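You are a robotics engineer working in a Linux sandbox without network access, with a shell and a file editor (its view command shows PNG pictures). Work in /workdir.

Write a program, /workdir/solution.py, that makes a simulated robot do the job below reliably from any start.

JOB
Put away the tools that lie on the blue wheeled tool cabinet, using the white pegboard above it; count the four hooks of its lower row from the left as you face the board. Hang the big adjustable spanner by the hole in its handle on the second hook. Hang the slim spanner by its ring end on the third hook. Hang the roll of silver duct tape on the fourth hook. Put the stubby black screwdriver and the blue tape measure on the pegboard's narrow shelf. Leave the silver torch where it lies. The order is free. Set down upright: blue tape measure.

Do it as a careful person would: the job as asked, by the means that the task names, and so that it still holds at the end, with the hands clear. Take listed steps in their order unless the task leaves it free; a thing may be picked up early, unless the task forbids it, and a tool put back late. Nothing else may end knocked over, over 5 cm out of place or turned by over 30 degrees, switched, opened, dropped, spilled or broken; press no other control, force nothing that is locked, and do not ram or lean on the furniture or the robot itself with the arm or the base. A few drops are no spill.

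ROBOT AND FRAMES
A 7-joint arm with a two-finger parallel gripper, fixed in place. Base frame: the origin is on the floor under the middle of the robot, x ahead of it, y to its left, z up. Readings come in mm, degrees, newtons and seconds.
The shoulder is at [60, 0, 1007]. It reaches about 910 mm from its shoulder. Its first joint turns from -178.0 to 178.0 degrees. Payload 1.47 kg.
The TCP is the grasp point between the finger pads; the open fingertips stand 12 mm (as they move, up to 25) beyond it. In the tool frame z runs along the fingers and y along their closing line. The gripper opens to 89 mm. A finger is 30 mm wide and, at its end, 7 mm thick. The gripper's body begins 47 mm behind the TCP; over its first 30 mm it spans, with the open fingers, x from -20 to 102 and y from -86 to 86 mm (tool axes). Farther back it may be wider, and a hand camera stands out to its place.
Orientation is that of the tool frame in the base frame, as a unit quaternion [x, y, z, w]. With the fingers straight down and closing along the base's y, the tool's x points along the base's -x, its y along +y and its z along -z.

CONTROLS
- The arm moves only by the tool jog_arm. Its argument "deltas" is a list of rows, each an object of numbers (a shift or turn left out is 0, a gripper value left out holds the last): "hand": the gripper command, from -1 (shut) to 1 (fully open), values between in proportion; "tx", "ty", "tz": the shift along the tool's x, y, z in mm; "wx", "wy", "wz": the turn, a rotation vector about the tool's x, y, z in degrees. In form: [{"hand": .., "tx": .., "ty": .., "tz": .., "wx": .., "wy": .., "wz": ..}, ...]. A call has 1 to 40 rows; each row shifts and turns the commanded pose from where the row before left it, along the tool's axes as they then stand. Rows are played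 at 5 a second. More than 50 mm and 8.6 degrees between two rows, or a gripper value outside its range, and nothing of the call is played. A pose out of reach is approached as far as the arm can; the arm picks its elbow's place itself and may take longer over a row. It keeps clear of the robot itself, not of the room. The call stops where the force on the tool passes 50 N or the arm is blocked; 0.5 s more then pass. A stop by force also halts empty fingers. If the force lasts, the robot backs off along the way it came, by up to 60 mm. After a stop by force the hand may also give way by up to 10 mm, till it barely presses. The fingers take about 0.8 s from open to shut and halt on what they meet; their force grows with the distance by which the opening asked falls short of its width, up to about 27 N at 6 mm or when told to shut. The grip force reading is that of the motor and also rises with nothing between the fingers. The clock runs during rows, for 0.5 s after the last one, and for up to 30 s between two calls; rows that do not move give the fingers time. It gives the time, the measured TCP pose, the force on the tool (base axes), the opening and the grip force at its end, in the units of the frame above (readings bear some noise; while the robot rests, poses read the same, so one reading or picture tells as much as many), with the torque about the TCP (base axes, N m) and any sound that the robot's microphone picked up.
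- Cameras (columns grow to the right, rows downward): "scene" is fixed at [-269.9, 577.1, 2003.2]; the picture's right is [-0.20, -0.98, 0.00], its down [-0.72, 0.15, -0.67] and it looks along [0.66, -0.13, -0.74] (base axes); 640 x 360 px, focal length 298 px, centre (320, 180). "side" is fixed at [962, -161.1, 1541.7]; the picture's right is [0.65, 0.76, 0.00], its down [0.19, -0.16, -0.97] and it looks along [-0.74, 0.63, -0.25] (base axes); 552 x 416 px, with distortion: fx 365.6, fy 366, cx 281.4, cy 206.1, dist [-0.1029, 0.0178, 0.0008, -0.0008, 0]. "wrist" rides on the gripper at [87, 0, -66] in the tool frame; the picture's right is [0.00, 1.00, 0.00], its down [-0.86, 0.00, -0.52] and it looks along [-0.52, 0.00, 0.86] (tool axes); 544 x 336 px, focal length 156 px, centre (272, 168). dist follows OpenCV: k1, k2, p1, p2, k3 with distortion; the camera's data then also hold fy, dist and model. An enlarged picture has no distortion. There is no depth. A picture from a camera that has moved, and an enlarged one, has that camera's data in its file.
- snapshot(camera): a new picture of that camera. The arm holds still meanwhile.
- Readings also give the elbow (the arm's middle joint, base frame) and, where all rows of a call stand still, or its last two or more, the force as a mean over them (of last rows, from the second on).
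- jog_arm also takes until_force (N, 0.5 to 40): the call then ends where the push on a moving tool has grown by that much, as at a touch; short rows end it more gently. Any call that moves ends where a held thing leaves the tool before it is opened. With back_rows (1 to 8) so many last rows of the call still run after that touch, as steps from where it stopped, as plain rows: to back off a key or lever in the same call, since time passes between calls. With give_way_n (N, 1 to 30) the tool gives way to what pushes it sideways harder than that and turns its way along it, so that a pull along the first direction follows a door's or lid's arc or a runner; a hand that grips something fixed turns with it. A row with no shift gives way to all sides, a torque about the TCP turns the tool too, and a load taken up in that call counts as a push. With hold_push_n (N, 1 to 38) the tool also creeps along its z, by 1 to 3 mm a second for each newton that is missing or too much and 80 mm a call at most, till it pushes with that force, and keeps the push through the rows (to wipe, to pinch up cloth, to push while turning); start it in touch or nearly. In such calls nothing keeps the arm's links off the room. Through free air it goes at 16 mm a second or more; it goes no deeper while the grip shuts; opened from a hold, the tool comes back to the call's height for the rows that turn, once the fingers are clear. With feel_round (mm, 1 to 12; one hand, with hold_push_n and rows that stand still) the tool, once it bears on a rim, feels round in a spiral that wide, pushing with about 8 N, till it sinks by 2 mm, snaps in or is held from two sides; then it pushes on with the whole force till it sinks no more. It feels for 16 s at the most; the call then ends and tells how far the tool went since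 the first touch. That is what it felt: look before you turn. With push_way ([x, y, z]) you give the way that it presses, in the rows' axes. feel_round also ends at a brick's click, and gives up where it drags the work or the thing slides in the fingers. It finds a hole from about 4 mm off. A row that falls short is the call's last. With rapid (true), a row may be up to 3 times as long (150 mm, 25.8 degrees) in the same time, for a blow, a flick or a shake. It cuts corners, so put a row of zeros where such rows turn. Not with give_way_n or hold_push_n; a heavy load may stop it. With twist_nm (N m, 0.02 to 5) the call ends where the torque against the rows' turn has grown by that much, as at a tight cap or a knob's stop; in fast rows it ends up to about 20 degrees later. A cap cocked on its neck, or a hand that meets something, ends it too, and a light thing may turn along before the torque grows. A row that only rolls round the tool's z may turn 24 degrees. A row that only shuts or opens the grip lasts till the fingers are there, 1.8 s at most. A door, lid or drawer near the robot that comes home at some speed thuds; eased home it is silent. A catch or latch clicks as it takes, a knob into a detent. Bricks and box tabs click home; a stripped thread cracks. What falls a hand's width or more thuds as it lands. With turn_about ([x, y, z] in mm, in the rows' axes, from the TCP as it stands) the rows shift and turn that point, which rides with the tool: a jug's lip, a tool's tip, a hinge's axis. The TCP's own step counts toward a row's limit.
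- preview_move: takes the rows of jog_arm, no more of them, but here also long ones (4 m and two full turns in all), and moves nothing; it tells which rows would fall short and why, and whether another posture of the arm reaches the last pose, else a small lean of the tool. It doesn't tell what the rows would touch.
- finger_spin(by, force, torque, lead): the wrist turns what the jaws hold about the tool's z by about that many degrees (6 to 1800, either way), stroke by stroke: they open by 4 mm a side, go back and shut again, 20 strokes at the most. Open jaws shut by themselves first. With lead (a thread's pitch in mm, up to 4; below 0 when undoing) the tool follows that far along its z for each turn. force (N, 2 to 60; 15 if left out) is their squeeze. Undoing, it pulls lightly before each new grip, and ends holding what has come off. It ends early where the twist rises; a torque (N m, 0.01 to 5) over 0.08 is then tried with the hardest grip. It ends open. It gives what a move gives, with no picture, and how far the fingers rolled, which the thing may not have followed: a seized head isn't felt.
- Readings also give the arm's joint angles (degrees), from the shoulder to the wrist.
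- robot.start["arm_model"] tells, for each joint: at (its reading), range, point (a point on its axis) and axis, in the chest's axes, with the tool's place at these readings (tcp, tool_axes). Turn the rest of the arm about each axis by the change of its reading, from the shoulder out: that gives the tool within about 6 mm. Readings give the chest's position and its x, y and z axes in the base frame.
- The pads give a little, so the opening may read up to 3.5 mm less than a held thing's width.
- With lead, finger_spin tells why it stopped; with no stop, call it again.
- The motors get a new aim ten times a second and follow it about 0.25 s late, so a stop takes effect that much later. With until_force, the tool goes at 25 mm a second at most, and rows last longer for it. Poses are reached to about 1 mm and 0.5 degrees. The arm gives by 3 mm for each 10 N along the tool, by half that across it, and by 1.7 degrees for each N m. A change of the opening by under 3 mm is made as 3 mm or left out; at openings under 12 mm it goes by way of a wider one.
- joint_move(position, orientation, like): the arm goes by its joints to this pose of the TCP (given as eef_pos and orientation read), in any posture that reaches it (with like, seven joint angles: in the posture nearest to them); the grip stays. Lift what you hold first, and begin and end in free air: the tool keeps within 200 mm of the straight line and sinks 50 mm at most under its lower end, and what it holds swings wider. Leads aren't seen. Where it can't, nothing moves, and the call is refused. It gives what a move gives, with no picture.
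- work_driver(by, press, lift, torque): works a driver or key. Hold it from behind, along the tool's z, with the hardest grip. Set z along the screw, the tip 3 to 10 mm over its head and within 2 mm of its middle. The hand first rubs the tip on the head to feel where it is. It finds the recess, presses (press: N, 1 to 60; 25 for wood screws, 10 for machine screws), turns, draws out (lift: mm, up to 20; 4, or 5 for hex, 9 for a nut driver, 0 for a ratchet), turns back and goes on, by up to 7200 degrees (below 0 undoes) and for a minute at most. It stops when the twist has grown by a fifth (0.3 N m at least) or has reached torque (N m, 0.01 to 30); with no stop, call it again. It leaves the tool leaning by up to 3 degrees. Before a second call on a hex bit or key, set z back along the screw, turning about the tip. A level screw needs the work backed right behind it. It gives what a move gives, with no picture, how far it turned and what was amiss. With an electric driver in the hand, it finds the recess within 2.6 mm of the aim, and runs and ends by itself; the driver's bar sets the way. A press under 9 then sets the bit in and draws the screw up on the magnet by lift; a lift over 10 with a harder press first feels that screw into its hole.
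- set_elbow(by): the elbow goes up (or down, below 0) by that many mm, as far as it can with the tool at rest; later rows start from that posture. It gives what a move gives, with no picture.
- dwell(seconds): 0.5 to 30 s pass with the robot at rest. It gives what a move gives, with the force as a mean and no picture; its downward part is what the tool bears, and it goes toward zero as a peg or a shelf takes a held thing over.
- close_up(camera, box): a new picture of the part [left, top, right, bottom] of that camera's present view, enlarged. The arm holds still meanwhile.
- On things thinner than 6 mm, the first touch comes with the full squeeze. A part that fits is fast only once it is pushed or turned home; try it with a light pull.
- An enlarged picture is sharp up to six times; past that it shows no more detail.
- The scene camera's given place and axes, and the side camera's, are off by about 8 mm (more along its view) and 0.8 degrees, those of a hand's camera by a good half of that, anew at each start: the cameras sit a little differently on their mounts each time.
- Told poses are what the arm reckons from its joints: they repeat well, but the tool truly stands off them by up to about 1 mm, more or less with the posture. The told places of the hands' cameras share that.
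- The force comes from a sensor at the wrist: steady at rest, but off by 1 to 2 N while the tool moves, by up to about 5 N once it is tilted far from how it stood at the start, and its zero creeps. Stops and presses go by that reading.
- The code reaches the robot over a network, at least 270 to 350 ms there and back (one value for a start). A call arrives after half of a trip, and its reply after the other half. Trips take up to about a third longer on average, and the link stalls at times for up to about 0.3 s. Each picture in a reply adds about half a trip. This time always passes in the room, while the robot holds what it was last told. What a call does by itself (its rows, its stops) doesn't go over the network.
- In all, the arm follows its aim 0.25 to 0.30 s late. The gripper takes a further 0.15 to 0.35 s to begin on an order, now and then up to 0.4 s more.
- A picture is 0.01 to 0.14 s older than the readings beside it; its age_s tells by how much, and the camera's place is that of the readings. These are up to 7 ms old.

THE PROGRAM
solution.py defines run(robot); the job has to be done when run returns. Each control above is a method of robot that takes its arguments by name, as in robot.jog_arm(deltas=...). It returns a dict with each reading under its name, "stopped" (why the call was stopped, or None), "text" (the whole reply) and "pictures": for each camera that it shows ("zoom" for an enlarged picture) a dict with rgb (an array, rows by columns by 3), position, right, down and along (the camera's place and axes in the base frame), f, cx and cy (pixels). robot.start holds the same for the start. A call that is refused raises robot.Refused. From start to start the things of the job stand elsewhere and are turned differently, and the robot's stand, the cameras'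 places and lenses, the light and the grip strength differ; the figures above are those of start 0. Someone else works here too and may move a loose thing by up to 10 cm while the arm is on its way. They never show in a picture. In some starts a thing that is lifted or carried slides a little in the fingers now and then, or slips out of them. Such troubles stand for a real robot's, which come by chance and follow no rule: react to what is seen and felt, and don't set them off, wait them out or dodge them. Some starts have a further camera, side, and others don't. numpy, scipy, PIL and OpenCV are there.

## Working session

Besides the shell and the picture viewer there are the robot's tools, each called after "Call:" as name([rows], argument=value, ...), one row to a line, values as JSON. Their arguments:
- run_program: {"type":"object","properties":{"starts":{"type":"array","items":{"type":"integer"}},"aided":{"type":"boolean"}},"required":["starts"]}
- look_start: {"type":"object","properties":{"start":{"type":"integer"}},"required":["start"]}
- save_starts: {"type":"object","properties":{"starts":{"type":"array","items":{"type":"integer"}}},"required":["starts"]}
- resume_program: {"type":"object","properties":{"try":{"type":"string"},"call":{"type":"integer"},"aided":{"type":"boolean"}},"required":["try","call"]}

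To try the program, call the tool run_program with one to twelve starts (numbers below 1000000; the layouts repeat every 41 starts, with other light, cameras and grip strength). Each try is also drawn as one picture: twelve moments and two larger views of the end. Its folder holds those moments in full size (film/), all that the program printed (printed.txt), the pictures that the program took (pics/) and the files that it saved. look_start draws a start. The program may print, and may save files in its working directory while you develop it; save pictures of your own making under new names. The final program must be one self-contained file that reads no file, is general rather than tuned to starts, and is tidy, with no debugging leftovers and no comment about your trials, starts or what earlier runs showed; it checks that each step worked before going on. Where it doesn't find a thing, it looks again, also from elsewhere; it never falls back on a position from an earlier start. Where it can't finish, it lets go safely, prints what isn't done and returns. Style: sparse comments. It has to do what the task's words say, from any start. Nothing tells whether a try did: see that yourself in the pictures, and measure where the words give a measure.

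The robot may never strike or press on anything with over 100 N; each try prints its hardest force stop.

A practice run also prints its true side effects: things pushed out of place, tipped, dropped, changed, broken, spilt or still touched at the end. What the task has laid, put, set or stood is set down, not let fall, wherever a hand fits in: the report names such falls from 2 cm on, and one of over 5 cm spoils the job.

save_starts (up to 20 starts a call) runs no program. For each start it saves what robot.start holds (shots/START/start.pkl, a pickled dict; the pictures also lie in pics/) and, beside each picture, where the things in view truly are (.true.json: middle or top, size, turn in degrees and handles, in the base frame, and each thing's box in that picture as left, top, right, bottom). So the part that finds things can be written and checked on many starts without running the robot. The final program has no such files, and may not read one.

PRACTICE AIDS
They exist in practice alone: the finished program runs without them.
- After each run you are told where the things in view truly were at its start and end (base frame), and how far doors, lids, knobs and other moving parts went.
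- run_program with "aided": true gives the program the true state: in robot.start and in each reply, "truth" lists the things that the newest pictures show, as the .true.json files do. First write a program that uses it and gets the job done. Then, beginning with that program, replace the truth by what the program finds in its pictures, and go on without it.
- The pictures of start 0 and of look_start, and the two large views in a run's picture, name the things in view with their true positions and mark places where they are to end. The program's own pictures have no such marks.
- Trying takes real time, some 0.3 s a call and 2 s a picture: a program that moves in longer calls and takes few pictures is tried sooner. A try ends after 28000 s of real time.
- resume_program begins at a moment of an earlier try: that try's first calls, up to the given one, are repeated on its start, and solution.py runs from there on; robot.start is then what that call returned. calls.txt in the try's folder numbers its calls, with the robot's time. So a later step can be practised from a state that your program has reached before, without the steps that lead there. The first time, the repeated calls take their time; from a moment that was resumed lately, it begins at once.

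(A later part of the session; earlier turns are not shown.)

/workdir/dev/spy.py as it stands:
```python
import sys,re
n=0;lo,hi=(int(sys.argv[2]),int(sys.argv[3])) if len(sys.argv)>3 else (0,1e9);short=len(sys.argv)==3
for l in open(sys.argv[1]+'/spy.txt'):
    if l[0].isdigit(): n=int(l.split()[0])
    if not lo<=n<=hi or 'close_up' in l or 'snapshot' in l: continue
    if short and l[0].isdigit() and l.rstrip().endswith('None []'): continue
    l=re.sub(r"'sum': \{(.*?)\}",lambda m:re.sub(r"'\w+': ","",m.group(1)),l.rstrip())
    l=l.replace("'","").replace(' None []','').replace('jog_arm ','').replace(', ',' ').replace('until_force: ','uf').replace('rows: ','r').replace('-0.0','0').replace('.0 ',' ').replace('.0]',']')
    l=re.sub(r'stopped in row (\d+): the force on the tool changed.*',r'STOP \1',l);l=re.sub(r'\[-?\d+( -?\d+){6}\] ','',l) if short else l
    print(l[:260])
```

```bash
cd /workdir/dev && python3 spy.py ../runs/016_start4 s | grep -v "confirm_neigh\|inspect\|survey"; echo; python3 spy.py ../runs/016_start1 s | grep  "screw\|!!\|STOP\|real\|REF\|joint_move"
```

```text
# search adjustable spanner 0.88 [34.2 -184.1 964.5] -90 [0 0 1]
# search slim spanner 0.92 [-81.3 -183.7 964] -84 [0 0 1]
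# search duct tape 0.77 [-223 -250.6 984] -132 [0 0 1]
# search torch 0.77 [232.3 -104.7 982] 89 [0 0 1]
# search tape measure 0.71 [-62.1 -95.3 993.5] 0 [0 0 1]
# search screwdriver 0.69 [113.6 -222.8 976.5] -109 [0 0 1]
# move screwdriver 238  grip z [-0.77 0 -0.64] w 35 62 goal [-20 -37 1244] 2s
# fit 20 screwdriver on_mat<sight<confirm view 12 score 0.76 sight 1.00 [0.7 -0.7 0 0 0 2]
# fit 25 screwdriver refit<pick<put_away view 14 score 0.51 sight 0.53 [0.4 -0.5 0 0 0 0.2]
# fit 26 screwdriver refit<pick<put_away view 14 score 0.56 sight 0.53 [1.1 2.6 0 0 0 -8.5]
# fit 27 screwdriver refit<check_hold<present view 15 score 0.56 sight 0.17 [1.7 -0.5 -0.7 -0.1 -0.4 -0.1]
# fit 28 screwdriver refit<check_hold<present view 15 score 0.70 sight 0.26 [0.7 1 -11.2 0.5 5.3 0.4]
37 shift<lower {uf3 r26 -21.6 -5.8 13.2 0 0 0} -> 94 [-13.2 -45.5 1263.8] F [-0.6 1.1 1] w 34.7 STOP 9
# fit 29 screwdriver is_in_place<put_away view 16 score 0.89 sight 1.00 [-3.6 1.4 -1.5 0 0.8 -0.6]
# move tape measure 188  grip z [0 0.87 -0.5] w 71 88.9 goal [-205 -47 1262] 1s
# fit 30 tape measure on_mat<sight<confirm view 17 score 0.70 sight 0.67 [-1.2 -0.6 0 0 0 1.4]
# fit 31 tape measure refit<pick<put_away view 19 score 0.61 sight 0.36 [0.1 -0.1 0 0 0 -0.5]
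# fit 32 tape measure refit<pick<put_away view 19 score 0.54 sight 0.37 [0.3 0.7 0 0 0 -0.6]
50 pick<put_away {r10 42.6 0 -89.8 0 0 0} -> 123.6 [-61.9 -153.9 1071.1] F [-0.6 0.6 0.5] w 21.4 stopped in row 10: the held thing left the tool; the commanded pose is now the measured one [stopped in row 10: the held thing left the tool; the commanded pose is
!! tape measure: it slipped out of the fingers
# search tape measure 0.68 [-77.1 -122.7 993.5] 5 [0 0 1]
# move tape measure 202  grip z [0 0.87 -0.5] w 71 88.9 goal [-205 -47 1262] 1s
# fit 41 tape measure on_mat<sight<confirm view 26 score 0.71 sight 0.65 [-0.2 -2.3 0 0 0 1.2]
# fit 42 tape measure refit<pick<put_away view 27 score 0.61 sight 0.37 [0.1 0.4 0 0 0 -0.1]
# fit 43 tape measure refit<pick<put_away view 27 score 0.62 sight 0.37 [0 0.2 0 0 0 -0.7]
# fit 44 tape measure refit<check_hold<present view 28 score 0.70 sight 0.31 [0.2 0.2 0.2 0.1 0.1 0.2]
# fit 45 tape measure refit<check_hold<present view 28 score 0.73 sight 0.31 [0.5 1.3 -0.7 1.3 -0.2 0.1]
75 shift<lower {uf3 r27 -22.5 -0.2 13 0 0 0} -> 187.5 [-204.1 -50.2 1257.2] F [-0.2 0.6 -1.6] w 72.2 STOP 15
# fit 46 tape measure is_in_place<put_away view 29 score 0.77 sight 0.73 [0.7 0 -1.4 0.3 -0.4 0.5]
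# move duct tape 92  grip z [0 0 -1] w 22 48 goal [368 -56 1387] 7s
# fit 47 duct tape on_mat<sight<confirm view 30 score 0.74 sight 0.92 [1.5 0.7 0 0 0 20.3]
# fit 49 duct tape refit<pick<put_away view 32 score 0.64 sight 0.66 [-0.1 -0.1 0 0 0 0]
# fit 50 duct tape refit<pick<put_away view 32 score 0.64 sight 0.67 [-0.1 0 0 0 0 -4.3]
# fit 51 duct tape refit<check_hold<present view 33 score 0.60 sight 0.51 [-0.6 1.2 -0.5 -0.1 -0.1 -0.7]
# fit 52 duct tape refit<check_hold<present view 33 score 0.59 sight 0.53 [-1 1.9 -0.8 0.6 0.8 0.2]
96 shift<lower {uf3 r27 -0.5 26 0 0 0 0} -> 245.7 [366.1 -77.1 1342.7] F [-1.2 0.9 0.2] w 21.8 STOP 11
# fit 53 duct tape is_in_place<put_away view 34 score 0.57 sight 0.90 [1 0.8 -1.6 1.5 -1.4 0]
# move adjustable spanner 44  grip z [-0.5 0 -0.87] w 22 44 goal [-114 -65 1420] 1s
# fit 54 adjustable spanner on_mat<sight<confirm view 35 score 0.82 sight 1.00 [1.5 -0.3 0 0 0 -0.1]
# fit 57 adjustable spanner refit<pick<put_away view 37 score 0.83 sight 0.73 [0 0 0 0 0 0]
# fit 58 adjustable spanner refit<pick<put_away view 37 score 0.83 sight 0.73 [0 0 0 0 0 0]
# fit 59 adjustable spanner on_mat<sight<pick view 38 score 0.83 sight 0.56 [0.3 0.3 0 0 0 0.1]
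# fit 60 adjustable spanner refit<check_hold<present view 39 score 0.38 sight 0.56 [-0.3 0.3 0.6 0 0.3 -0.2]
# fit 61 adjustable spanner refit<check_hold<present view 39 score 0.43 sight 0.48 [20 0.3 -6.3 0.2 -9 -0.1]
117 shift<thread {uf2.5 r8 -6.2 -0.1 -3.6 0 0 0} -> 290.8 [-114.4 -177.9 1393.1] F [-0.4 0.8 -2.3] w 20.7 STOP 3
126 ease_along<hang {uf6 r3 -2.3 0.4 5.4 0 3.4 0.1} -> 309.9 [-115.7 -115.7 1328.2] F [-0.1 1.3 1.5] w 20.7 STOP 2
127 ease_along<hang {uf6 r3 -1.3 0.5 4.6 -0.2 2.7 0.1} -> 311.6 [-115.5 -113 1327.7] F [-0.6 1.3 0.6] w 20.7 STOP 3
129 shift<lower {uf3 r10 -8.8 0 -2.5 0 0 0} -> 314.2 [-115.6 -112.3 1328.2] F [-1.6 -0.4 0.7] w 20.7 STOP 2
# fit 62 adjustable spanner is_in_place<put_away view 40 score 0.60 sight 0.89 [2 1.6 -5.4 -0.1 -1 -0.5]
# move slim spanner 74  grip z [-0.34 0 -0.94] w 13 35 goal [114 -54 1420] 1s
# fit 63 slim spanner on_mat<sight<confirm view 41 score 0.85 sight 1.00 [2.2 0.2 0 0 0 -0.1]
# fit 64 slim spanner refit<pick<put_away view 43 score 0.01 sight 0.79 [0.1 0.1 0 0 0 -0.1]
# fit 65 slim spanner refit<pick<put_away view 43 score 0.03 sight 0.78 [-1.2 3.1 0 0 0 -2.5]
!! slim spanner: it is not between the fingers
# search slim spanner 0.89 [-38 -205.4 964] -82 [0 0 1]
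# move slim spanner 85  grip z [-0.5 0 -0.87] w 13 35 goal [114 -54 1420] 2s
# fit 75 slim spanner on_mat<sight<confirm view 50 score 0.88 sight 1.00 [0.2 -0.6 0 0 0 0.1]
# fit 76 slim spanner refit<pick<put_away view 51 score 0.85 sight 0.74 [0.1 -0.1 0 0 0 -0.2]
# fit 77 slim spanner refit<pick<put_away view 51 score 0.85 sight 0.74 [0.2 -0.1 0 0 0 -0.3]
# fit 78 slim spanner on_mat<sight<pick view 52 score 0.82 sight 0.50 [0.1 1 0 0 0 -0.3]
# fit 79 slim spanner refit<check_hold<present view 53 score 0.53 sight 0.49 [0.1 0.1 0 0.1 0 0]
# fit 80 slim spanner refit<check_hold<present view 53 score 0.53 sight 0.49 [2.5 0.3 -10 0.1 -6 0]
164 shift<thread {uf2.5 r9 -7.5 -0.1 -4.4 0 0 0.0} -> 388.7 [113.7 -165.4 1402.2] F [-0.4 0.8 -0.3] w 13.7 STOP 8
178 shift<lower {uf3 r11 -9.5 -0.1 -4.8 0 0 0} -> 415.3 [113.8 -83.4 1333.9] F [-1.1 1.3 0.9] w 13.7 STOP 8
# fit 81 slim spanner is_in_place<put_away view 54 score 0.47 sight 1.00 [0.2 0 -0.8 0.2 1.5 -0.3]
!! All five tools are put away.
# real 301 cpu 72

# search screwdriver 0.48 [-341.1 -412.8 976.5] 75 [0 0 1]
# fit 17 screwdriver survey view 12 score 0.78 sight 1.00 [-0.9 1 0 0 0 0.1]
# search screwdriver 0.83 [159.8 -66.3 976.5] -97 [0 0 1]
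# move screwdriver 436  grip z [-0.87 0 -0.5] w 35 62 goal [23 -29 1244] 4s
# fit 26 screwdriver on_mat<sight<confirm view 18 score 0.83 sight 1.00 [2.8 -0.6 0 0 0 0.7]
# fit 29 screwdriver refit<pick<put_away view 20 score 0.46 sight 0.59 [0.1 0.2 0 0 0 -0.3]
# fit 30 screwdriver refit<pick<put_away view 20 score 0.59 sight 0.58 [0.9 2.1 0 0 0 -4.6]
# fit 31 screwdriver refit<check_hold<present view 21 score 0.60 sight 0.20 [0.7 -0.3 -0.4 0 -0.5 -0.3]
# fit 32 screwdriver refit<check_hold<present view 21 score 0.78 sight 0.46 [-2.2 1.2 -6.5 0.6 10.7 0.2]
!! screwdriver: it cannot go there as it is held
# fit 33 screwdriver refit<check_hold<present view 22 score 0.63 sight 0.37 [0.6 -0.1 0.1 -0.1 -0.3 -0.1]
# fit 34 screwdriver refit<check_hold<present view 22 score 0.70 sight 0.32 [6 0.3 -1.2 0.2 5.3 0.2]
50 shift<lower {uf3 r26 -19.9 0.1 16.7 0 0 0} -> 121.9 [159.6 -331.8 993.6] F [-0.2 0.1 0.7] w 35.7 STOP 20
# move screwdriver 383  grip z [0.87 0 -0.5] w 35 62 goal [12 -65 1244] 16s
# fit 35 screwdriver on_mat<sight<confirm view 23 score 0.73 sight 1.00 [-0.4 0.2 0 0 0 1.3]
# fit 36 screwdriver refit<pick<put_away view 24 score 0.64 sight 1.00 [0 0.2 0 0 0 -0.1]
# fit 37 screwdriver refit<pick<put_away view 24 score 0.64 sight 1.00 [0.1 0.3 0 0 0 -0.2]
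# fit 38 screwdriver refit<check_hold<present view 25 score 0.71 sight 0.71 [1.5 0 -0.4 -0.2 -0.2 -0.4]
# fit 39 screwdriver refit<check_hold<present view 25 score 0.74 sight 0.74 [2.7 0.1 -5.5 -0.1 2.4 -0.8]
67 shift<lower {uf3 r27 -23.5 5.9 9.5 0 0 0} -> 180.6 [20.9 -70.5 1258.9] F [-0.3 0.1 1.1] w 35.7 STOP 13
# fit 40 screwdriver is_in_place<put_away view 26 score 0.74 sight 1.00 [3.9 -0.8 -1.3 -0.1 1.5 2.6]
91 shift<lower {uf3 r27 18.5 0.2 18.3 0 0 0} -> 242.8 [120.6 -239.3 992.7] F [-0.2 -0.5 -2.5] w 71.9 STOP 12
107 shift<lower {uf3 r27 -24.4 0.1 8.9 0 0 0} -> 301.3 [205.8 -55.4 1263.9] F [0.1 -0.5 0] w 31.9 STOP 15
129 shift<lower {uf3 r27 0.1 -26 0.2 0 0 0} -> 362.9 [365.3 -78.5 1345] F [1.2 -0.5 -0.5] w 22.3 STOP 10
!! adjustable spanner: it is not where it was seen
172 shift<thread {uf2.5 r8 -6.2 0 -3.6 0 0 0} -> 478.7 [-112.2 -166.5 1366.2] F [0.2 -0.5 -2.6] w 22 STOP 3
181 shift<lower {uf3 r10 -8.8 0 -2.7 0 0 0.0} -> 495.7 [-112.9 -112.7 1323.7] F [0.1 -0.4 0.3] w 22 STOP 4
203 shift<lower {uf3 r27 0.2 -0.1 26 0 0 0} -> 566.3 [1.6 -286.6 985.6] F [0.6 -0.7 0.3] w 13.9 STOP 13
223 shift<thread {uf2.5 r9 -6.9 0 -5.4 0 0 0} -> 607 [114.6 -164.3 1400.1] F [0.4 -0.7 -0.9] w 13.6 STOP 6
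237 shift<lower {uf3 r11 -8.7 0 -6.2 0 0 0.0} -> 634 [116.2 -83.5 1331.8] F [0.5 -1.3 0.6] w 13.6 STOP 9
# fit 95 screwdriver is_in_place<inspect view 64 score 0.63 sight 0.73 [-2 5.2 1.7 0.3 0.9 -21.1]
!! All five tools are put away.
# real 472 cpu 141
```

```bash
cd /workdir/dev; wc -l src/*.py dbg.py; cat src/10_head.py src/20_arm.py
```

```text
  148 src/10_head.py
  280 src/20_arm.py
  166 src/30_eyes.py
  114 src/35_edges.py
  213 src/40_things.py
  121 src/50_find.py
  149 src/60_plan.py
  132 src/65_scout.py
  226 src/70_job.py
   68 dbg.py
 1617 total
"""Put the tools on the cabinet away on the pegboard.

Work is done in a room frame: x runs right along the board, y into the board
(its face is y = 0) and z up from the floor. Lengths are in mm, angles in degrees.
"""
import copy
from collections import namedtuple

import cv2
import numpy as np
from scipy import ndimage
from scipy.optimize import least_squares
from scipy.spatial.transform import Rotation

X, Y, Z = np.eye(3)
inv = np.linalg.inv
rng = np.random.default_rng(0)

MAT = 960.0
CABINET, CABINET_Y = np.array([337.0, 226.0]), -208.0
RIM_WIDTH, RIM_HEIGHT = 6.5, 12.0
PEG_PITCH = 25.4
SHELF_Y, SHELF_Z, SHELF_DEPTH = -47.0, 1228.0, 86.0
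HOOK_XS = PEG_PITCH * np.array([-14.5, -4.5, 4.5, 14.5])
HOOK_REACH, HOOK_RISE, TIP_LENGTH = 74.0, 9.8, 19.5
TIP_WAY = np.array([0, -0.438, 0.899])


class Trouble(Exception):
    """A step did not work out."""


class Lost(Trouble):
    """The carried thing has left the fingers."""


class Regrip(Trouble):
    """The carried thing has to be laid down and taken anew."""


class Moved(Trouble):
    """The things on the mat are not where they were seen."""


# ---------------------------------------------------------------- geometry

def unit(v):
    v = np.asarray(v, float)
    return v / np.maximum(np.linalg.norm(v, axis=-1, keepdims=True), 1e-9)


def frame(p=(0, 0, 0), R=np.eye(3)):
    p, R = np.asarray(p, float), np.asarray(R, float)
    T = np.zeros(np.broadcast_shapes(p.shape[:-1], R.shape[:-2]) + (4, 4))
    T[..., :3, :3], T[..., :3, 3], T[..., 3, 3] = R, p, 1
    return T


def spin(axis, angle):
    a = np.radians(angle)
    i, j = (axis + 1) % 3, (axis + 2) % 3
    R = np.zeros(np.shape(a) + (3, 3))
    R[..., axis, axis] = 1
    R[..., i, i] = R[..., j, j] = np.cos(a)
    R[..., j, i], R[..., i, j] = np.sin(a), -np.sin(a)
    return R


def turn(axis, angle):
    return frame(R=spin(axis, angle))


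def twist(v):
    """Frames from rows of a shift and a rotation vector."""
    v = np.asarray(v, float)
    return frame(v[..., :3], Rotation.from_rotvec(v[..., 3:], degrees=True).as_matrix())


def untwist(T):
    return np.r_[T[:3, 3], Rotation.from_matrix(T[:3, :3]).as_rotvec(degrees=True)]


def apart(A, B):
    """Distance and angle between two poses."""
    d = untwist(inv(A) @ B)
    return np.linalg.norm(d[:3]), np.linalg.norm(d[3:])


def axes(z, x):
    z = unit(z)
    x = unit(x - np.dot(x, z) * z)
    return np.stack([x, np.cross(z, x), z], 1)


def moved(T, points):
    return np.asarray(points, float) @ np.swapaxes(T[..., :3, :3], -1, -2) + T[..., None, :3, 3]


def at(T, point):
    return T[..., :3, :3] @ np.asarray(point, float) + T[..., :3, 3]


def between(A, B, step, angle):
    """Poses from after A up to B, no more than a step or an angle apart."""
    d = untwist(inv(A) @ B)
    n = int(np.ceil(max(np.linalg.norm(d[:3]) / step, np.linalg.norm(d[3:]) / angle, 1e-6)))
    return list(A @ twist(np.arange(1, n + 1)[:, None] / n * d))


def heading(v):
    return np.degrees(np.arctan2(v[1], v[0]))


def grid(*ranges):
    return np.stack(np.meshgrid(*ranges, indexing="ij"), -1).reshape(-1, len(ranges)).astype(float)


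def level(T, z):
    return frame((*T[:2, 3], z), spin(2, heading(T[:, 0])))


def block(low, high):
    """An obstacle: middle, half sizes, yaw and corner radius in plan."""
    low, high = np.array(low, float), np.array(high, float)
    return np.r_[(low + high) / 2, (high - low) / 2, 0, 0]


def gaps(balls, blocks):
    """For each ball (x, y, z, radius), its distance from the nearest block."""
    best = np.full(balls.shape[:-1], 1e3)
    for x, y, z, hx, hy, hz, yaw, r in blocks:
        c, s = np.cos(np.radians(yaw)), np.sin(np.radians(yaw))
        dx, dy = balls[..., 0] - x, balls[..., 1] - y
        plan = np.hypot(np.maximum(np.abs(c * dx + s * dy) - hx + r, 0),
                        np.maximum(np.abs(c * dy - s * dx) - hy + r, 0)) - r
        best = np.minimum(best, np.hypot(np.maximum(plan, 0), np.maximum(np.abs(balls[..., 2] - z) - hz, 0)))
    return best - balls[..., 3]


def padded(points, margin):
    return (np.asarray(points)[:, None] + grid(*[(-margin, margin)] * 3)).reshape(-1, 3)


def carried(T, balls):
    p = moved(T, balls[:, :3])
    return np.concatenate([p, np.broadcast_to(balls[:, 3:], p.shape[:-1] + (1,))], -1)


# ---------------------------------------------------------------- the arm

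SHOULDER = np.array([60.0, 0, 1007])
UPPER, FORE, WRIST = np.array([[52.5, 0, 293], [-77.5, 0, 342.5], [-76, 0, 246.8]])
FLIP = np.diag([-1.0, -1, 1])
OPEN = 88.9
MAST = [block((-140, 130, 700), (-60, 210, 1500)), block((-135, 80, 1495), (15, 260, 1595))]
COLUMN = [block((-10, -70, 600), (130, 70, 1070))]
UPPER_BALLS = np.array([[20, 0, 170, 70], [52, 0, 250, 62], [52, 45, 293, 62], [52, -45, 293, 62]], float)
FORE_BALLS = np.array([[-45, 0, 35, 65], [-77, 0, 90, 54], [-77, 0, 150, 52], [-77, 0, 210, 52]], float)
YOKE_BALLS = np.array([[0, s * y, z, r] for s in (-1, 1) for y, z, r in ((35, -85, 42), (50, -40, 40), (48, 0, 44))], float)
WRIST_BALLS = np.array([[0, 0, 0, 48], [-40, 0, 10, 50], [-76, 0, -5, 50], [-76, 0, 35, 46]], float)


def finger_tip(width):
    """How far the fingertips stand beyond the TCP at an opening."""
    return np.sqrt(55.0 ** 2 - (35.5 - (OPEN - width) / 2) ** 2) - 30


def hand_balls(width):
    tip, w = finger_tip(width), width / 2
    side = [(x, w + 4, tip - z, 4) for x in (-11, 0, 11) for z in (4, 13)]
    side += [(x, w + 7, tip - z, 7) for x in (-8, 8) for z in (20, 33)]
    side += [(0, w + 13, tip - 47, 15), (0, 44 + 0.8 * w, -44 - 0.6 * w, 12), (0, 30 + w, -40 - 0.3 * w, 12),
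             (0, 31, -69, 24), (0, 25, -100, 31), (0, 17, -135, 38), (-45, 8, -100, 21)]
    middle = [(0, 0, -69, 24), (0, 0, -175, 41), (0, -45, -175, 14), (95, 0, -88, 24), (62, 0, -116, 14)]
    return np.array(side + [(x, -y, z, r) for x, y, z, r in side] + middle, float)


def links(q):
    """Frames of the upper arm, forearm, wrist yoke, wrist and tool in the base frame."""
    R3 = spin(2, q[..., 0]) @ spin(1, q[..., 1]) @ spin(2, q[..., 2])
    R4 = R3 @ spin(1, q[..., 3])
    R5 = R4 @ spin(2, q[..., 4])
    R6 = R5 @ spin(1, q[..., 5])
    elbow = SHOULDER + R3 @ UPPER
    wrist = elbow + R4 @ FORE
    return (frame(SHOULDER, R3), frame(elbow, R4), frame(wrist, R5), frame(wrist, R6),
            frame(wrist + R6 @ WRIST, R6 @ spin(2, q[..., 6]) @ FLIP))


def solve(T, limits):
    """Joint angles that give a tool pose, sampled over the last joint."""
    q7 = np.arange(limits[6, 0], limits[6, 1], 2.0)
    R6 = T[:3, :3] @ FLIP @ spin(2, -q7)
    wrist = T[:3, 3] - SHOULDER - R6 @ WRIST
    a, b = np.linalg.norm(UPPER), np.linalg.norm(FORE)
    bend = ((wrist ** 2).sum(1) - a * a - b * b) / (2 * a * b)
    q7, R6, wrist, bend = (v[np.abs(bend) < 0.985] for v in (q7, R6, wrist, bend))
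    q4 = np.degrees(np.arccos(bend) + np.arctan2(UPPER[0], UPPER[2]) - np.arctan2(FORE[0], FORE[2]))
    R4 = spin(1, q4)
    w, w3 = unit(wrist), unit(UPPER + R4 @ FORE)
    cone = (w3 * R4[:, :, 2]).sum(1)
    f3 = unit(R4[:, :, 2] - cone[:, None] * w3)
    lean = (R6[:, :, 1] * w).sum(1)
    e1 = unit(R6[:, :, 1] - lean[:, None] * w)
    swivel = -cone * lean / np.sqrt((1 - cone ** 2) * (1 - lean ** 2) + 1e-12)
    found = []
    for side in (1, -1):
        f = swivel[:, None] * e1 + side * np.sqrt(np.clip(1 - swivel ** 2, 0, 1))[:, None] * np.cross(w, e1)
        R3 = np.stack([w, f, np.cross(w, f)], 2) @ np.stack([w3, f3, np.cross(w3, f3)], 1)
        M = np.swapaxes(R3 @ R4, 1, 2) @ R6
        for s in (1, -1):
            q = np.degrees([np.arctan2(s * R3[:, 1, 2], s * R3[:, 0, 2]), s * np.arccos(np.clip(R3[:, 2, 2], -1, 1)),
                            np.arctan2(s * R3[:, 2, 1], -s * R3[:, 2, 0]), np.radians(q4),
                            np.arctan2(-M[:, 0, 1], M[:, 1, 1]), np.arctan2(-M[:, 2, 0], M[:, 2, 2]), np.radians(q7)])
            found.append(q.T[np.abs(swivel) < 1])
    q = np.concatenate(found)
    return q[((q > limits[:, 0]) & (q < limits[:, 1])).all(1)]


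class Arm:
    """Moves the robot in the room frame, clear of the blocks it is given."""

    def __init__(self, robot):
        self.robot, self.reading = robot, robot.start
        self.limits = np.array(robot.start["arm_model"]["range"]) + [8, -8]
        self.room = np.eye(4)
        self.blocks = []
        self.load = None
        self.held_width = None

    @property
    def pose(self):
        R = Rotation.from_quat(self.reading["orientation"]).as_matrix()
        return inv(self.room) @ frame(self.reading["eef_pos"], R)

    @property
    def joints(self):
        return np.array(self.reading["joint angles"], float)

    @property
    def width(self):
        return self.reading["width"]

    @property
    def force(self):
        return self.room[:3, :3].T @ np.array(self.reading.get("mean force", self.reading["contact_force"]))

    def tool_balls(self, width=None, load=None):
        balls = hand_balls(self.width if width is None else width)
        load = self.load if load is None else load
        return balls if load is None else np.vstack([balls, load])

    def arm_gap(self, q, blocks):
        parts = [carried(T, b) for T, b in zip(links(q), (UPPER_BALLS, FORE_BALLS, YOKE_BALLS, WRIST_BALLS))]
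        balls = np.concatenate(parts, -2)
        own = np.minimum(gaps(balls, MAST).min(-1), gaps(balls[..., 8:, :], COLUMN).min(-1))
        balls[..., :3] = moved(inv(self.room), balls[..., :3])
        return np.minimum(own, gaps(balls, blocks).min(-1))

    def gap(self, q):
        tool, balls = links(q)[4], self.tool_balls()
        own = gaps(carried(tool, balls), MAST + COLUMN).min(-1) - 20
        own = np.minimum(own, np.minimum(150 - q[..., 3], 160 - q[..., 5]) * 4)
        tool = inv(self.room) @ tool
        room = gaps(carried(tool, balls), self.blocks).min(-1)
        if self.load is not None:
            room = np.minimum(room, np.minimum(500 - np.abs(tool[..., 0, 3]), 490 + tool[..., 1, 3]))
        return np.minimum(np.minimum(own, room), self.arm_gap(q, self.blocks))

    def strain(self, q):
        """A cost for postures with a low elbow, a stretched arm, a straight wrist or a joint near its stop."""
        room = np.minimum(q - self.limits[:, 0], self.limits[:, 1] - q)
        return (np.clip(25 - room, 0, None).sum(-1) * 3 + np.clip(np.abs(q[..., 3] - 90) - 30, 0, None) * 3
                + np.clip(18 - np.abs(q[..., 5]), 0, None) * 2 + (1300 - links(q)[1][..., 2, 3]) * 0.5)

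    def postures(self, poses, blocks):
        """Ways through the poses without a jump of the joints: their first and last postures and a cost."""
        track = [solve(self.room @ poses[0], self.limits)]
        for before, T in zip(poses, poses[1:]):
            q = solve(self.room @ T, self.limits)
            if not len(q) or not len(track[0]):
                return np.zeros((0, 7)), np.zeros((0, 7)), np.zeros(0)
            jump = np.linalg.norm(track[-1][:, None] - q, axis=2)
            distance, angle = apart(before, T)
            smooth = jump.min(1) < 14 + 0.7 * distance + 2.5 * angle
            track = [t[smooth] for t in track + [q[jump.argmin(1)]]]
        track = np.array(track)
        gap = self.arm_gap(track, blocks).min(0)
        cost = self.strain(track).max(0) + np.clip(50 - gap, 0, None) * 2
        return track[0, gap > 8], track[-1, gap > 8], cost[gap > 8]

    def passable(self, a, b, need):
        q = np.linspace(a, b, int(np.abs(b - a).max() / 2) + 2)
        away = np.abs(q - a).max(1), np.abs(q - b).max(1)
        gap = self.gap(q)
        return (gap >= np.minimum(need, np.minimum(gap[0] + 0.5 * away[0], gap[-1] + 0.5 * away[1]) - 1)).all()

    def route(self, goal, need=25):
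        """Postures that lead to the goal, by growing a tree from each end."""
        start = self.joints
        if self.passable(start, goal, need):
            return [goal]
        trees = [[(start, None)], [(goal, None)]]
        for n in range(500):
            spread = 20 + n / 5
            aim = start + rng.random() * (goal - start) + rng.normal(0, spread, 7)
            aim = np.clip(aim, *self.limits.T)
            if self.gap(aim) < need + 10:
                continue
            ends = []
            for tree in trees:
                node = min(tree, key=lambda t: np.linalg.norm(t[0] - aim))
                if self.passable(node[0], aim, need):
                    tree.append((aim, node))
                    ends.append(tree[-1])
            if len(ends) == 2:
                path, node = [], ends[0]
                while node:
                    path.insert(0, node[0])
                    node = node[1]
                node = ends[1][1]
                while node:
                    path.append(node[0])
                    node = node[1]
                return self.shorten(path, need)[1:]
        raise Trouble("no clear way for the arm")

    def shorten(self, path, need):
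        for _ in range(25):
            i = rng.integers(1, len(path) - 1)
            if self.passable(path[i - 1], path[i + 1], need):
                del path[i]
                if len(path) == 2:
                    break
                continue
            q = path[i] + rng.random(7) * 0.6 * ((path[i - 1] + path[i + 1]) / 2 - path[i])
            if self.gap(q) > need and self.passable(path[i - 1], q, need) and self.passable(q, path[i + 1], need):
                path[i] = q
        return path

    def take(self, reply):
        self.reading = reply
        if self.load is not None and (self.width < self.held_width * 0.55 or "left the tool" in (reply["stopped"] or "")):
            self.held_width = self.load = None
            raise Lost("it slipped out of the fingers")
        return reply["stopped"]

    def travel(self, goals, costs):
        """Go to the tool pose that the postures share, planning anew if the elbow goes its own way."""
        target = inv(self.room) @ links(goals[0])[4]
        stuck = 0
        for _ in range(14):
            way = [self.joints] + self.route(goals[(costs + np.linalg.norm(goals - self.joints, axis=1)).argmin()])
            dense = np.concatenate([np.linspace(a, b, int(np.abs(b - a).max()) + 2)[1:] for a, b in zip(way, way[1:])])
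            poses = inv(self.room) @ links(dense)[4]
            step, angle = (40, 8) if self.load is None else (25, 6)
            rows, last = [], self.pose
            for i in range(len(poses)):
                ahead = apart(last, poses[min(i + 1, len(poses) - 1)])
                if i == len(poses) - 1 or ahead[0] > step or ahead[1] > angle:
                    rows.append(i)
                    last = poses[i]
            for n in range(0, len(rows), 12):
                leg = rows[n:n + 12]
                stop = self.jog(poses[leg], 49, 8.5)
                if stop and "force" in stop:
                    raise Trouble(f"the arm was stopped on its way ({stop})")
                if not self.is_at(poses[leg[-1]]):
                    stuck += 1
                    if stuck > 1:
                        self.repose(dense[leg[-1]])
                    break
                if leg[-1] != rows[-1] and np.abs(self.joints - dense[leg[-1]]).max() > 30:
                    break
            if self.is_at(target):
                return
        raise Trouble("the arm does not get there")

    def is_at(self, T):
        distance, angle = apart(self.pose, T)
        return distance < 5 and angle < 2.5

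    def repose(self, q):
        """Let the robot change to a posture by its joints, which is only safe in free air."""
        T = links(q)[4]
        if min(self.gap(q), self.gap(self.joints)) > 70:
            try:
                self.take(self.robot.joint_move(position=T[:3, 3].tolist(), like=q.tolist(),
                                                orientation=Rotation.from_matrix(T[:3, :3]).as_quat().tolist()))
            except self.robot.Refused:
                pass

    def reach(self, poses):
        """Go to the handiest of several tool poses; earlier ones are preferred."""
        options = []
        for rank, T in enumerate(poses):
            if gaps(carried(T, self.tool_balls()), self.blocks).min() > 20:
                q, _, cost = self.postures([T], self.blocks)
                if len(q):
                    options.append(((cost + np.linalg.norm(q - self.joints, axis=1)).min() + 6 * rank, q, cost))
        if not options:
            raise Trouble("a pose is out of reach")
        self.travel(*min(options, key=lambda o: o[0])[1:])

    def jog(self, poses, step=12.0, angle=4.0, **options):
        """Go in straight lines through the poses; returns why the arm stopped, if it did."""
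        path = [self.pose]
        for T in poses:
            path += between(path[-1], T, step, angle)
        keys = ("tx", "ty", "tz", "wx", "wy", "wz")
        rows = [dict(zip(keys, untwist(inv(a) @ b).tolist())) for a, b in zip(path, path[1:])]
        for i in range(0, len(rows), 40):
            stop = self.take(self.robot.jog_arm(deltas=rows[i:i + 40], **options))
            if stop:
                return stop
        return None

    def shift(self, v, **options):
        return self.jog([frame(v) @ self.pose], **options)

    def rest(self, seconds=0.5):
        self.take(self.robot.dwell(seconds=seconds))
        return self.force

    def set_width(self, width):
        self.take(self.robot.jog_arm(deltas=[{"hand": float(np.clip(2 * width / OPEN - 1, -1, 1))}]))
```

```bash
cd /workdir/dev; cat src/30_eyes.py src/35_edges.py
```

```text
# ---------------------------------------------------------------- pictures

HAND_CAMERA = frame((87, 0, -66), axes((-0.5176, 0, 0.8556), Y))
BODY_SLOPE = 0.76


class View:
    """A picture and its camera's pose in the room."""

    def __init__(self, picture, room=np.eye(4), mount=np.eye(4)):
        self.rgb = np.asarray(picture["rgb"], np.float32)
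        self.f, self.centre = picture["f"], np.array([picture["cx"], picture["cy"]]) - 0.5
        self.told = frame(picture["position"], axes(picture["along"], np.array(picture["right"], float)))
        self.pose = inv(room) @ self.told @ mount
        self.free = np.ones(self.rgb.shape[:2], np.float32)
        self.blurred = {}

    @property
    def eye(self):
        return self.pose[:3, 3]

    def project(self, points):
        p = (points - self.eye) @ self.pose[:3, :3]
        return self.centre + self.f * p[..., :2] / np.maximum(p[..., 2:], 1e-2)

    def rays(self, pixels):
        return np.c_[(pixels - self.centre) / self.f, np.ones(len(pixels))]

    def hide(self, balls):
        for ball in balls:
            depth = (ball[:3] - self.eye) @ self.pose[:3, 2]
            if depth > ball[3] + 15:
                stretch = np.linalg.norm(ball[:3] - self.eye) / depth
                middle = tuple(int(v) for v in self.project(ball[:3]))
                cv2.circle(self.free, middle, int(self.f * (ball[3] + 2) * stretch / depth), 0, -1)

    def tones(self, blur):
        """Log brightness, blueness and the free area, blurred by about that many pixels."""
        blur = 2 ** (np.round(2 * np.log2(max(blur, 0.6))) / 2)
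        if blur not in self.blurred:
            rgb = cv2.GaussianBlur(self.rgb, (0, 0), blur)
            self.blurred[blur] = np.dstack([np.log(rgb.mean(2) + 10), blueness(rgb), self.free])
        return self.blurred[blur]

    def flat(self, plane, half, scale, image=None):
        """The picture laid onto a plane's x and y; also where it is valid."""
        x, y = (np.arange(-h, h + 1e-6, scale) for h in half)
        points = plane[:3, 3] + x[None, :, None] * plane[:3, 0] + y[:, None, None] * plane[:3, 1]
        pixels = self.project(points).astype(np.float32)
        image = self.rgb if image is None else image
        return (cv2.remap(image, pixels, None, cv2.INTER_LINEAR, borderMode=cv2.BORDER_REPLICATE),
                cv2.remap(self.free, pixels, None, cv2.INTER_LINEAR) > 0.99)


def blueness(rgb):
    return (rgb[..., 2] - rgb[..., 0]) / (rgb[..., 2] + rgb[..., 0] + 25)


def aimed(eye, target, up=Z, roll=0.0, raise_by=15.0):
    """A tool pose whose camera sees the target somewhat above the fingers."""
    way = np.subtract(target, eye, dtype=float)
    return frame(eye, axes(way, np.cross(way, up))) @ turn(2, roll) @ turn(0, -raise_by) @ inv(HAND_CAMERA)


class Eyes:
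    def __init__(self, arm):
        self.arm, self.mount = arm, np.eye(4)

    def look(self, points=None):
        """A picture of the hand's camera, enlarged to hold the points."""
        arm, whole = self.arm, self.arm.robot.start["pictures"]["wrist"]
        size = np.array(whole["rgb"].shape[1::-1], float)
        zoom = 1.0
        if points is not None:
            p = moved(inv(arm.pose @ HAND_CAMERA), points)
            pixels = np.clip([whole["cx"], whole["cy"]] + whole["f"] * p[:, :2] / np.maximum(p[:, 2:], 1), 0, size)
            low, high = pixels.min(0), pixels.max(0)
            zoom = min(6.0, (size / (high - low + 4)).min())
        if zoom > 1.1:
            half = size / zoom / 2
            middle = np.clip((low + high) / 2, half, size - half)
            box = np.round(np.r_[middle - half, middle + half]).astype(int).tolist()
            picture = arm.robot.close_up(camera="wrist", box=box)["pictures"]["zoom"]
        else:
            picture = arm.robot.snapshot(camera="wrist")["pictures"]["wrist"]
        view = View(picture, arm.room, self.mount)
        view.hide(carried(arm.pose, hand_balls(arm.width)))
        view.free[max(int(view.centre[1] + BODY_SLOPE * view.f), 0):] = 0
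        return view


def find_cabinet(view, near, reach, scale, yaws):
    """The blue rim around the dark mat, searched about a frame: its pose and a score."""
    half = np.array([reach, reach])
    rgb, seen = view.flat(near @ frame((0, 0, MAT + RIM_HEIGHT)), half, scale)
    blue = (np.clip(blueness(rgb) * 5, 0, 1) * seen).astype(np.float32)
    dark = (rgb.mean(2) < 0.42 * np.percentile(view.rgb.mean(2), 80)) * (1 - blue) * seen
    steps = np.arange(-440, 441, scale)
    spots = np.stack(np.meshgrid(steps, steps), -1)

    def match(yaw):
        out = (np.abs(spots @ spin(2, yaw)[:2, :2]) - CABINET).max(-1)

        def band(middle, width):
            weight = np.exp(-((out - middle) / width) ** 2)
            return (weight / weight.sum()).astype(np.float32)

        score = (cv2.filter2D(blue, -1, band(-5, 7) - band(-30, 12), borderType=cv2.BORDER_CONSTANT)
                 + cv2.filter2D(dark, -1, band(-35, 18) - band(20, 14), borderType=cv2.BORDER_CONSTANT))
        row, column = np.unravel_index(score.argmax(), score.shape)
        return float(score.max()), yaw, np.array([column, row]) * scale - half

    best = max((match(yaw) for yaw in yaws), key=lambda m: m[0])
    score, yaw, middle = max((match(best[1] + d) for d in np.arange(-2, 2.1, 0.5)), key=lambda m: m[0])
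    return near @ frame((*middle, 0), spin(2, yaw)), score


def peg_holes(view):
    """Pixels of the pegboard's holes."""
    plane, half = frame((0, 0, 1500), spin(0, 90)), np.array([430.0, 230.0])
    rgb, seen = view.flat(plane, half, 1.0)
    grey = rgb.mean(2)
    board = cv2.medianBlur(grey.astype(np.uint8), 21).astype(np.float32)
    spot = cv2.GaussianBlur((board - grey) / (board + 5), (0, 0), 2.2)
    if seen.sum() < 1000:
        return np.zeros((0, 2))
    plain = ndimage.minimum_filter(board * seen, 25, mode="constant") > 0.65 * np.percentile(board[seen], 80)
    points = []
    for row, column in np.argwhere((spot == ndimage.maximum_filter(spot, 15)) & (spot > 0.08) & plain):
        weight = np.clip(spot[row - 8:row + 9, column - 8:column + 9] - 0.4 * spot[row, column], 0, None)
        points.append((*(np.array(ndimage.center_of_mass(weight))[::-1] + (column - 8, row - 8) - half), 0))
    points = moved(plane, np.reshape(points, (-1, 3)))
    return view.project(points[unit(points - view.eye)[:, 1] > 0.6])


def fit_board(views, room):
    """From the lattice of holes: the room frame, the hand camera's true mount, one hole's x and z, and the misfit."""
    rays = [view.rays(peg_holes(view)) for view in views]
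    if min(len(r) for r in rays) < 25:
        return room, np.eye(4), None, np.inf

    def board(x):
        return room @ twist([0, x[6], 0, 0, 0, x[7]])

    def hits(x, i):
        T = inv(board(x)) @ views[i].told @ twist(x[:6])
        d = rays[i] @ T[:3, :3].T
        return (T[:3, 3] - d * T[1, 3] / d[:, 1:2])[:, ::2] - x[8:]

    def wave(x, i):
        return np.exp(2j * np.pi * hits(x, i) / PEG_PITCH).mean(0)

    def misfit(x, cells):
        e = np.concatenate([hits(x, i) - c for i, c in enumerate(cells)]).ravel()
        return np.r_[e / (1 + e * e) ** 0.25, x[:3] / 4, x[3:6] / 0.4]

    tries = [np.r_[np.zeros(6), g, 0, 0] for g in grid(np.arange(-60, 61, 3), np.arange(-4, 4.1, 0.5))]
    x = max(tries, key=lambda x: sum(np.abs(wave(x, i)).sum() for i in range(len(views))))
    x[8:] = np.angle(wave(x, 0)) / (2 * np.pi) * PEG_PITCH
    for n in list(range(1, len(views) + 1)) + [len(views)]:
        cells = [np.round(hits(x, i) / PEG_PITCH - np.angle(wave(x, i)) / (2 * np.pi)) * PEG_PITCH for i in range(n)]
        fit = least_squares(misfit, x, args=(cells,))
        x = fit.x
    return board(x), twist(x[:6]), x[8:], np.median(np.abs(fit.fun))


# ---------------------------------------------------------------- fitting shapes to pictures

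# An edge sample is a row: two points (the one farther out makes the outline), the edge's tangent and outward
# normal, a radius, the way it must face to be seen, and its kind. Four samples in a row make one stretch.
DARK, ANY, BRIGHT, BLUE = -1, 0, 1, 2
Sighting = namedtuple("Sighting", "pose score sight")


def along(points, count):
    points = np.asarray(points, float)
    run = np.r_[0, np.cumsum(np.linalg.norm(np.diff(points, axis=0), axis=1))]
    marks = (np.arange(4 * count) + 0.5) / (4 * count) * run[-1]
    spot = [np.stack([np.interp(marks + d, run, p) for p in points.T], 1) for d in (-0.7, 0, 0.7)]
    return spot[1], unit(spot[2] - spot[0])


def samples(a, b, tangent, normal, radius, facing, kind):
    columns = a, b, tangent, normal, np.reshape(radius, (-1, 1)), facing, [kind]
    return np.hstack([np.broadcast_to(c, (len(a), np.shape(c)[-1])) for c in columns]).astype(np.float32)


def wall(points, heights, count, kind, one_sided=False):
    """The side of an outline that has the material on its left."""
    spots, tangent = along(np.c_[points, np.zeros(len(points))], count)
    return samples(spots + heights[0] * Z, spots + heights[1] * Z, tangent, np.cross(tangent, Z), 0, Z * one_sided, kind)


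def arc(radius, first, last, middle=(0, 0)):
    a = np.radians(np.linspace(first, last, 40))
    return np.stack([np.cos(a), np.sin(a)], 1) * radius + middle


def lathe(profile, count, kind):
    """Both sides of a body of revolution about x."""
    spots, _ = along(profile, count)
    axis = np.outer(spots[:, 0], X)
    return np.vstack([samples(axis, axis, X, s * Y, spots[:, 1], 0 * Z, kind) for s in (1, -1)])


def rod(a, b, radius, count):
    way = np.subtract(b, a, dtype=float)
    T = frame(a, axes(np.cross(way, X), way))
    return placed(T, lathe([(0, radius), (np.linalg.norm(way), radius)], count, DARK))


def placed(T, edges):
    edges = edges.copy()
    for i in (0, 3, 6, 9, 13):
        edges[:, i:i + 3] = edges[:, i:i + 3] @ T[:3, :3].T + (i < 6) * T[:3, 3]
    return edges


def outline(edges, poses, view, size):
    """Pixels just inside and outside of each edge at each pose, and how well the edge faces the camera."""
    camera = (inv(poses) @ view.pose).astype(np.float32)
    eye, R = camera[:, None, :3, 3], camera[:, :3, :3]
    a, b = edges[:, :3] - eye, edges[:, 3:6] - eye
    ray = unit(a)
    out = np.cross(edges[:, 6:9], ray)
    seen = np.clip(np.linalg.norm(out, axis=-1) * 4 - 1, 0, 1)
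    if edges[:, 13:16].any():
        seen *= np.where(edges[:, 13:16].any(1), np.clip(-5 * (ray * edges[:, 13:16]).sum(-1) - 0.3, 0, 1), 1)
    out = unit(out) * np.where((out * edges[:, 9:12]).sum(-1, keepdims=True) < 0, -1, 1).astype(np.float32)
    spot = (np.where((b * out).sum(-1, keepdims=True) > 0, b, a) + edges[:, 12:13] * out) @ R
    step = size * out @ R
    inside, outside = ((view.centre + view.f * p[..., :2] / np.maximum(p[..., 2:], 1)).astype(np.float32)
                       for p in (spot - step, spot + step))
    return inside, outside, seen * (spot[..., 2] > 10)


def agreement(edges, poses, views, size, signed):
    """For each pose, how well the edges show in the views (0 to 1), and what share of them is in sight."""
    total, weight, sight = 0, 1e-3, 0
    kind = edges[::4, 16] * (signed | (edges[::4, 16] == BLUE))
    full = np.stack([np.select([kind == BRIGHT, kind == DARK], [0.5, 0.3], 0.16), np.full(len(kind), 0.15)], 1).repeat(4, 0)
    for view in views:
        scale = view.f / np.linalg.norm(at(poses[0], edges[0, :3]) - view.eye)
        pixels = max(size * scale, 0.9)
        inside, outside, seen = outline(edges, poses, view, pixels / scale)
        image = view.tones(pixels / 2)
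        inside, outside = (cv2.remap(image, p, None, cv2.INTER_LINEAR) for p in (inside, outside))
        seen = seen * (inside[..., 2] > 0.99) * (outside[..., 2] > 0.99)
        step = np.tanh((inside - outside)[..., :2] / full)
        step = (np.where(kind.repeat(4) == BLUE, step[..., 1], step[..., 0]) * seen).reshape(len(poses), -1, 4).sum(2)
        total = total + np.where(kind == ANY, np.abs(step), step * np.sign(kind)).sum(1)
        weight, sight = weight + seen.sum(1), np.maximum(sight, seen)
    return total / (weight + 0.1 * len(edges)), sight.mean(1)


def settle(edges, start, views, spread, signed, pivot=np.eye(4), sizes=(3.0, 0.6), crowd=600, trust=0.0):
    """Search about a pose, by the given spread in the pivot's axes, for the best fit: that pose and its score."""
    spread, keep = np.array(spread, float), 24
    tries = rng.normal(size=(crowd, 6))
    tries[0] = 0
    for n, size in enumerate(np.geomspace(*sizes, 14)):
        poses = pivot @ twist(tries * spread) @ inv(pivot) @ start
        score = agreement(edges, poses, views, size, signed)[0] - trust * (tries ** 2).sum(1)
        order = np.argsort(-score)[:keep]
        best = tries[order]
        a, b, c = (rng.random((3, 130)) ** 1.5 * keep).astype(int)
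        tries = np.vstack([best, best[a] + 0.6 * (best[b] - best[c]) + rng.normal(size=(130, 6)) * 0.25 * 0.75 ** n])
    pose = poses[order[0]]
    score, sight = agreement(edges, pose[None], views, max(1.2, sizes[1]), signed)
    return Sighting(pose, float(score[0]), float(sight[0]))


def refit(edges, pose, views, spread, signed, pivot, margin):
    """The fit right at a pose, unless one farther off is better by a margin."""
    near = settle(edges, pose, views, np.minimum(spread, 0.5), signed, pivot, (1.5, 0.6), 100, 0.01)
    far = settle(edges, pose, views, spread, signed, pivot, crowd=1200, trust=0.006)
    return far if far.score > near.score + margin else near
```

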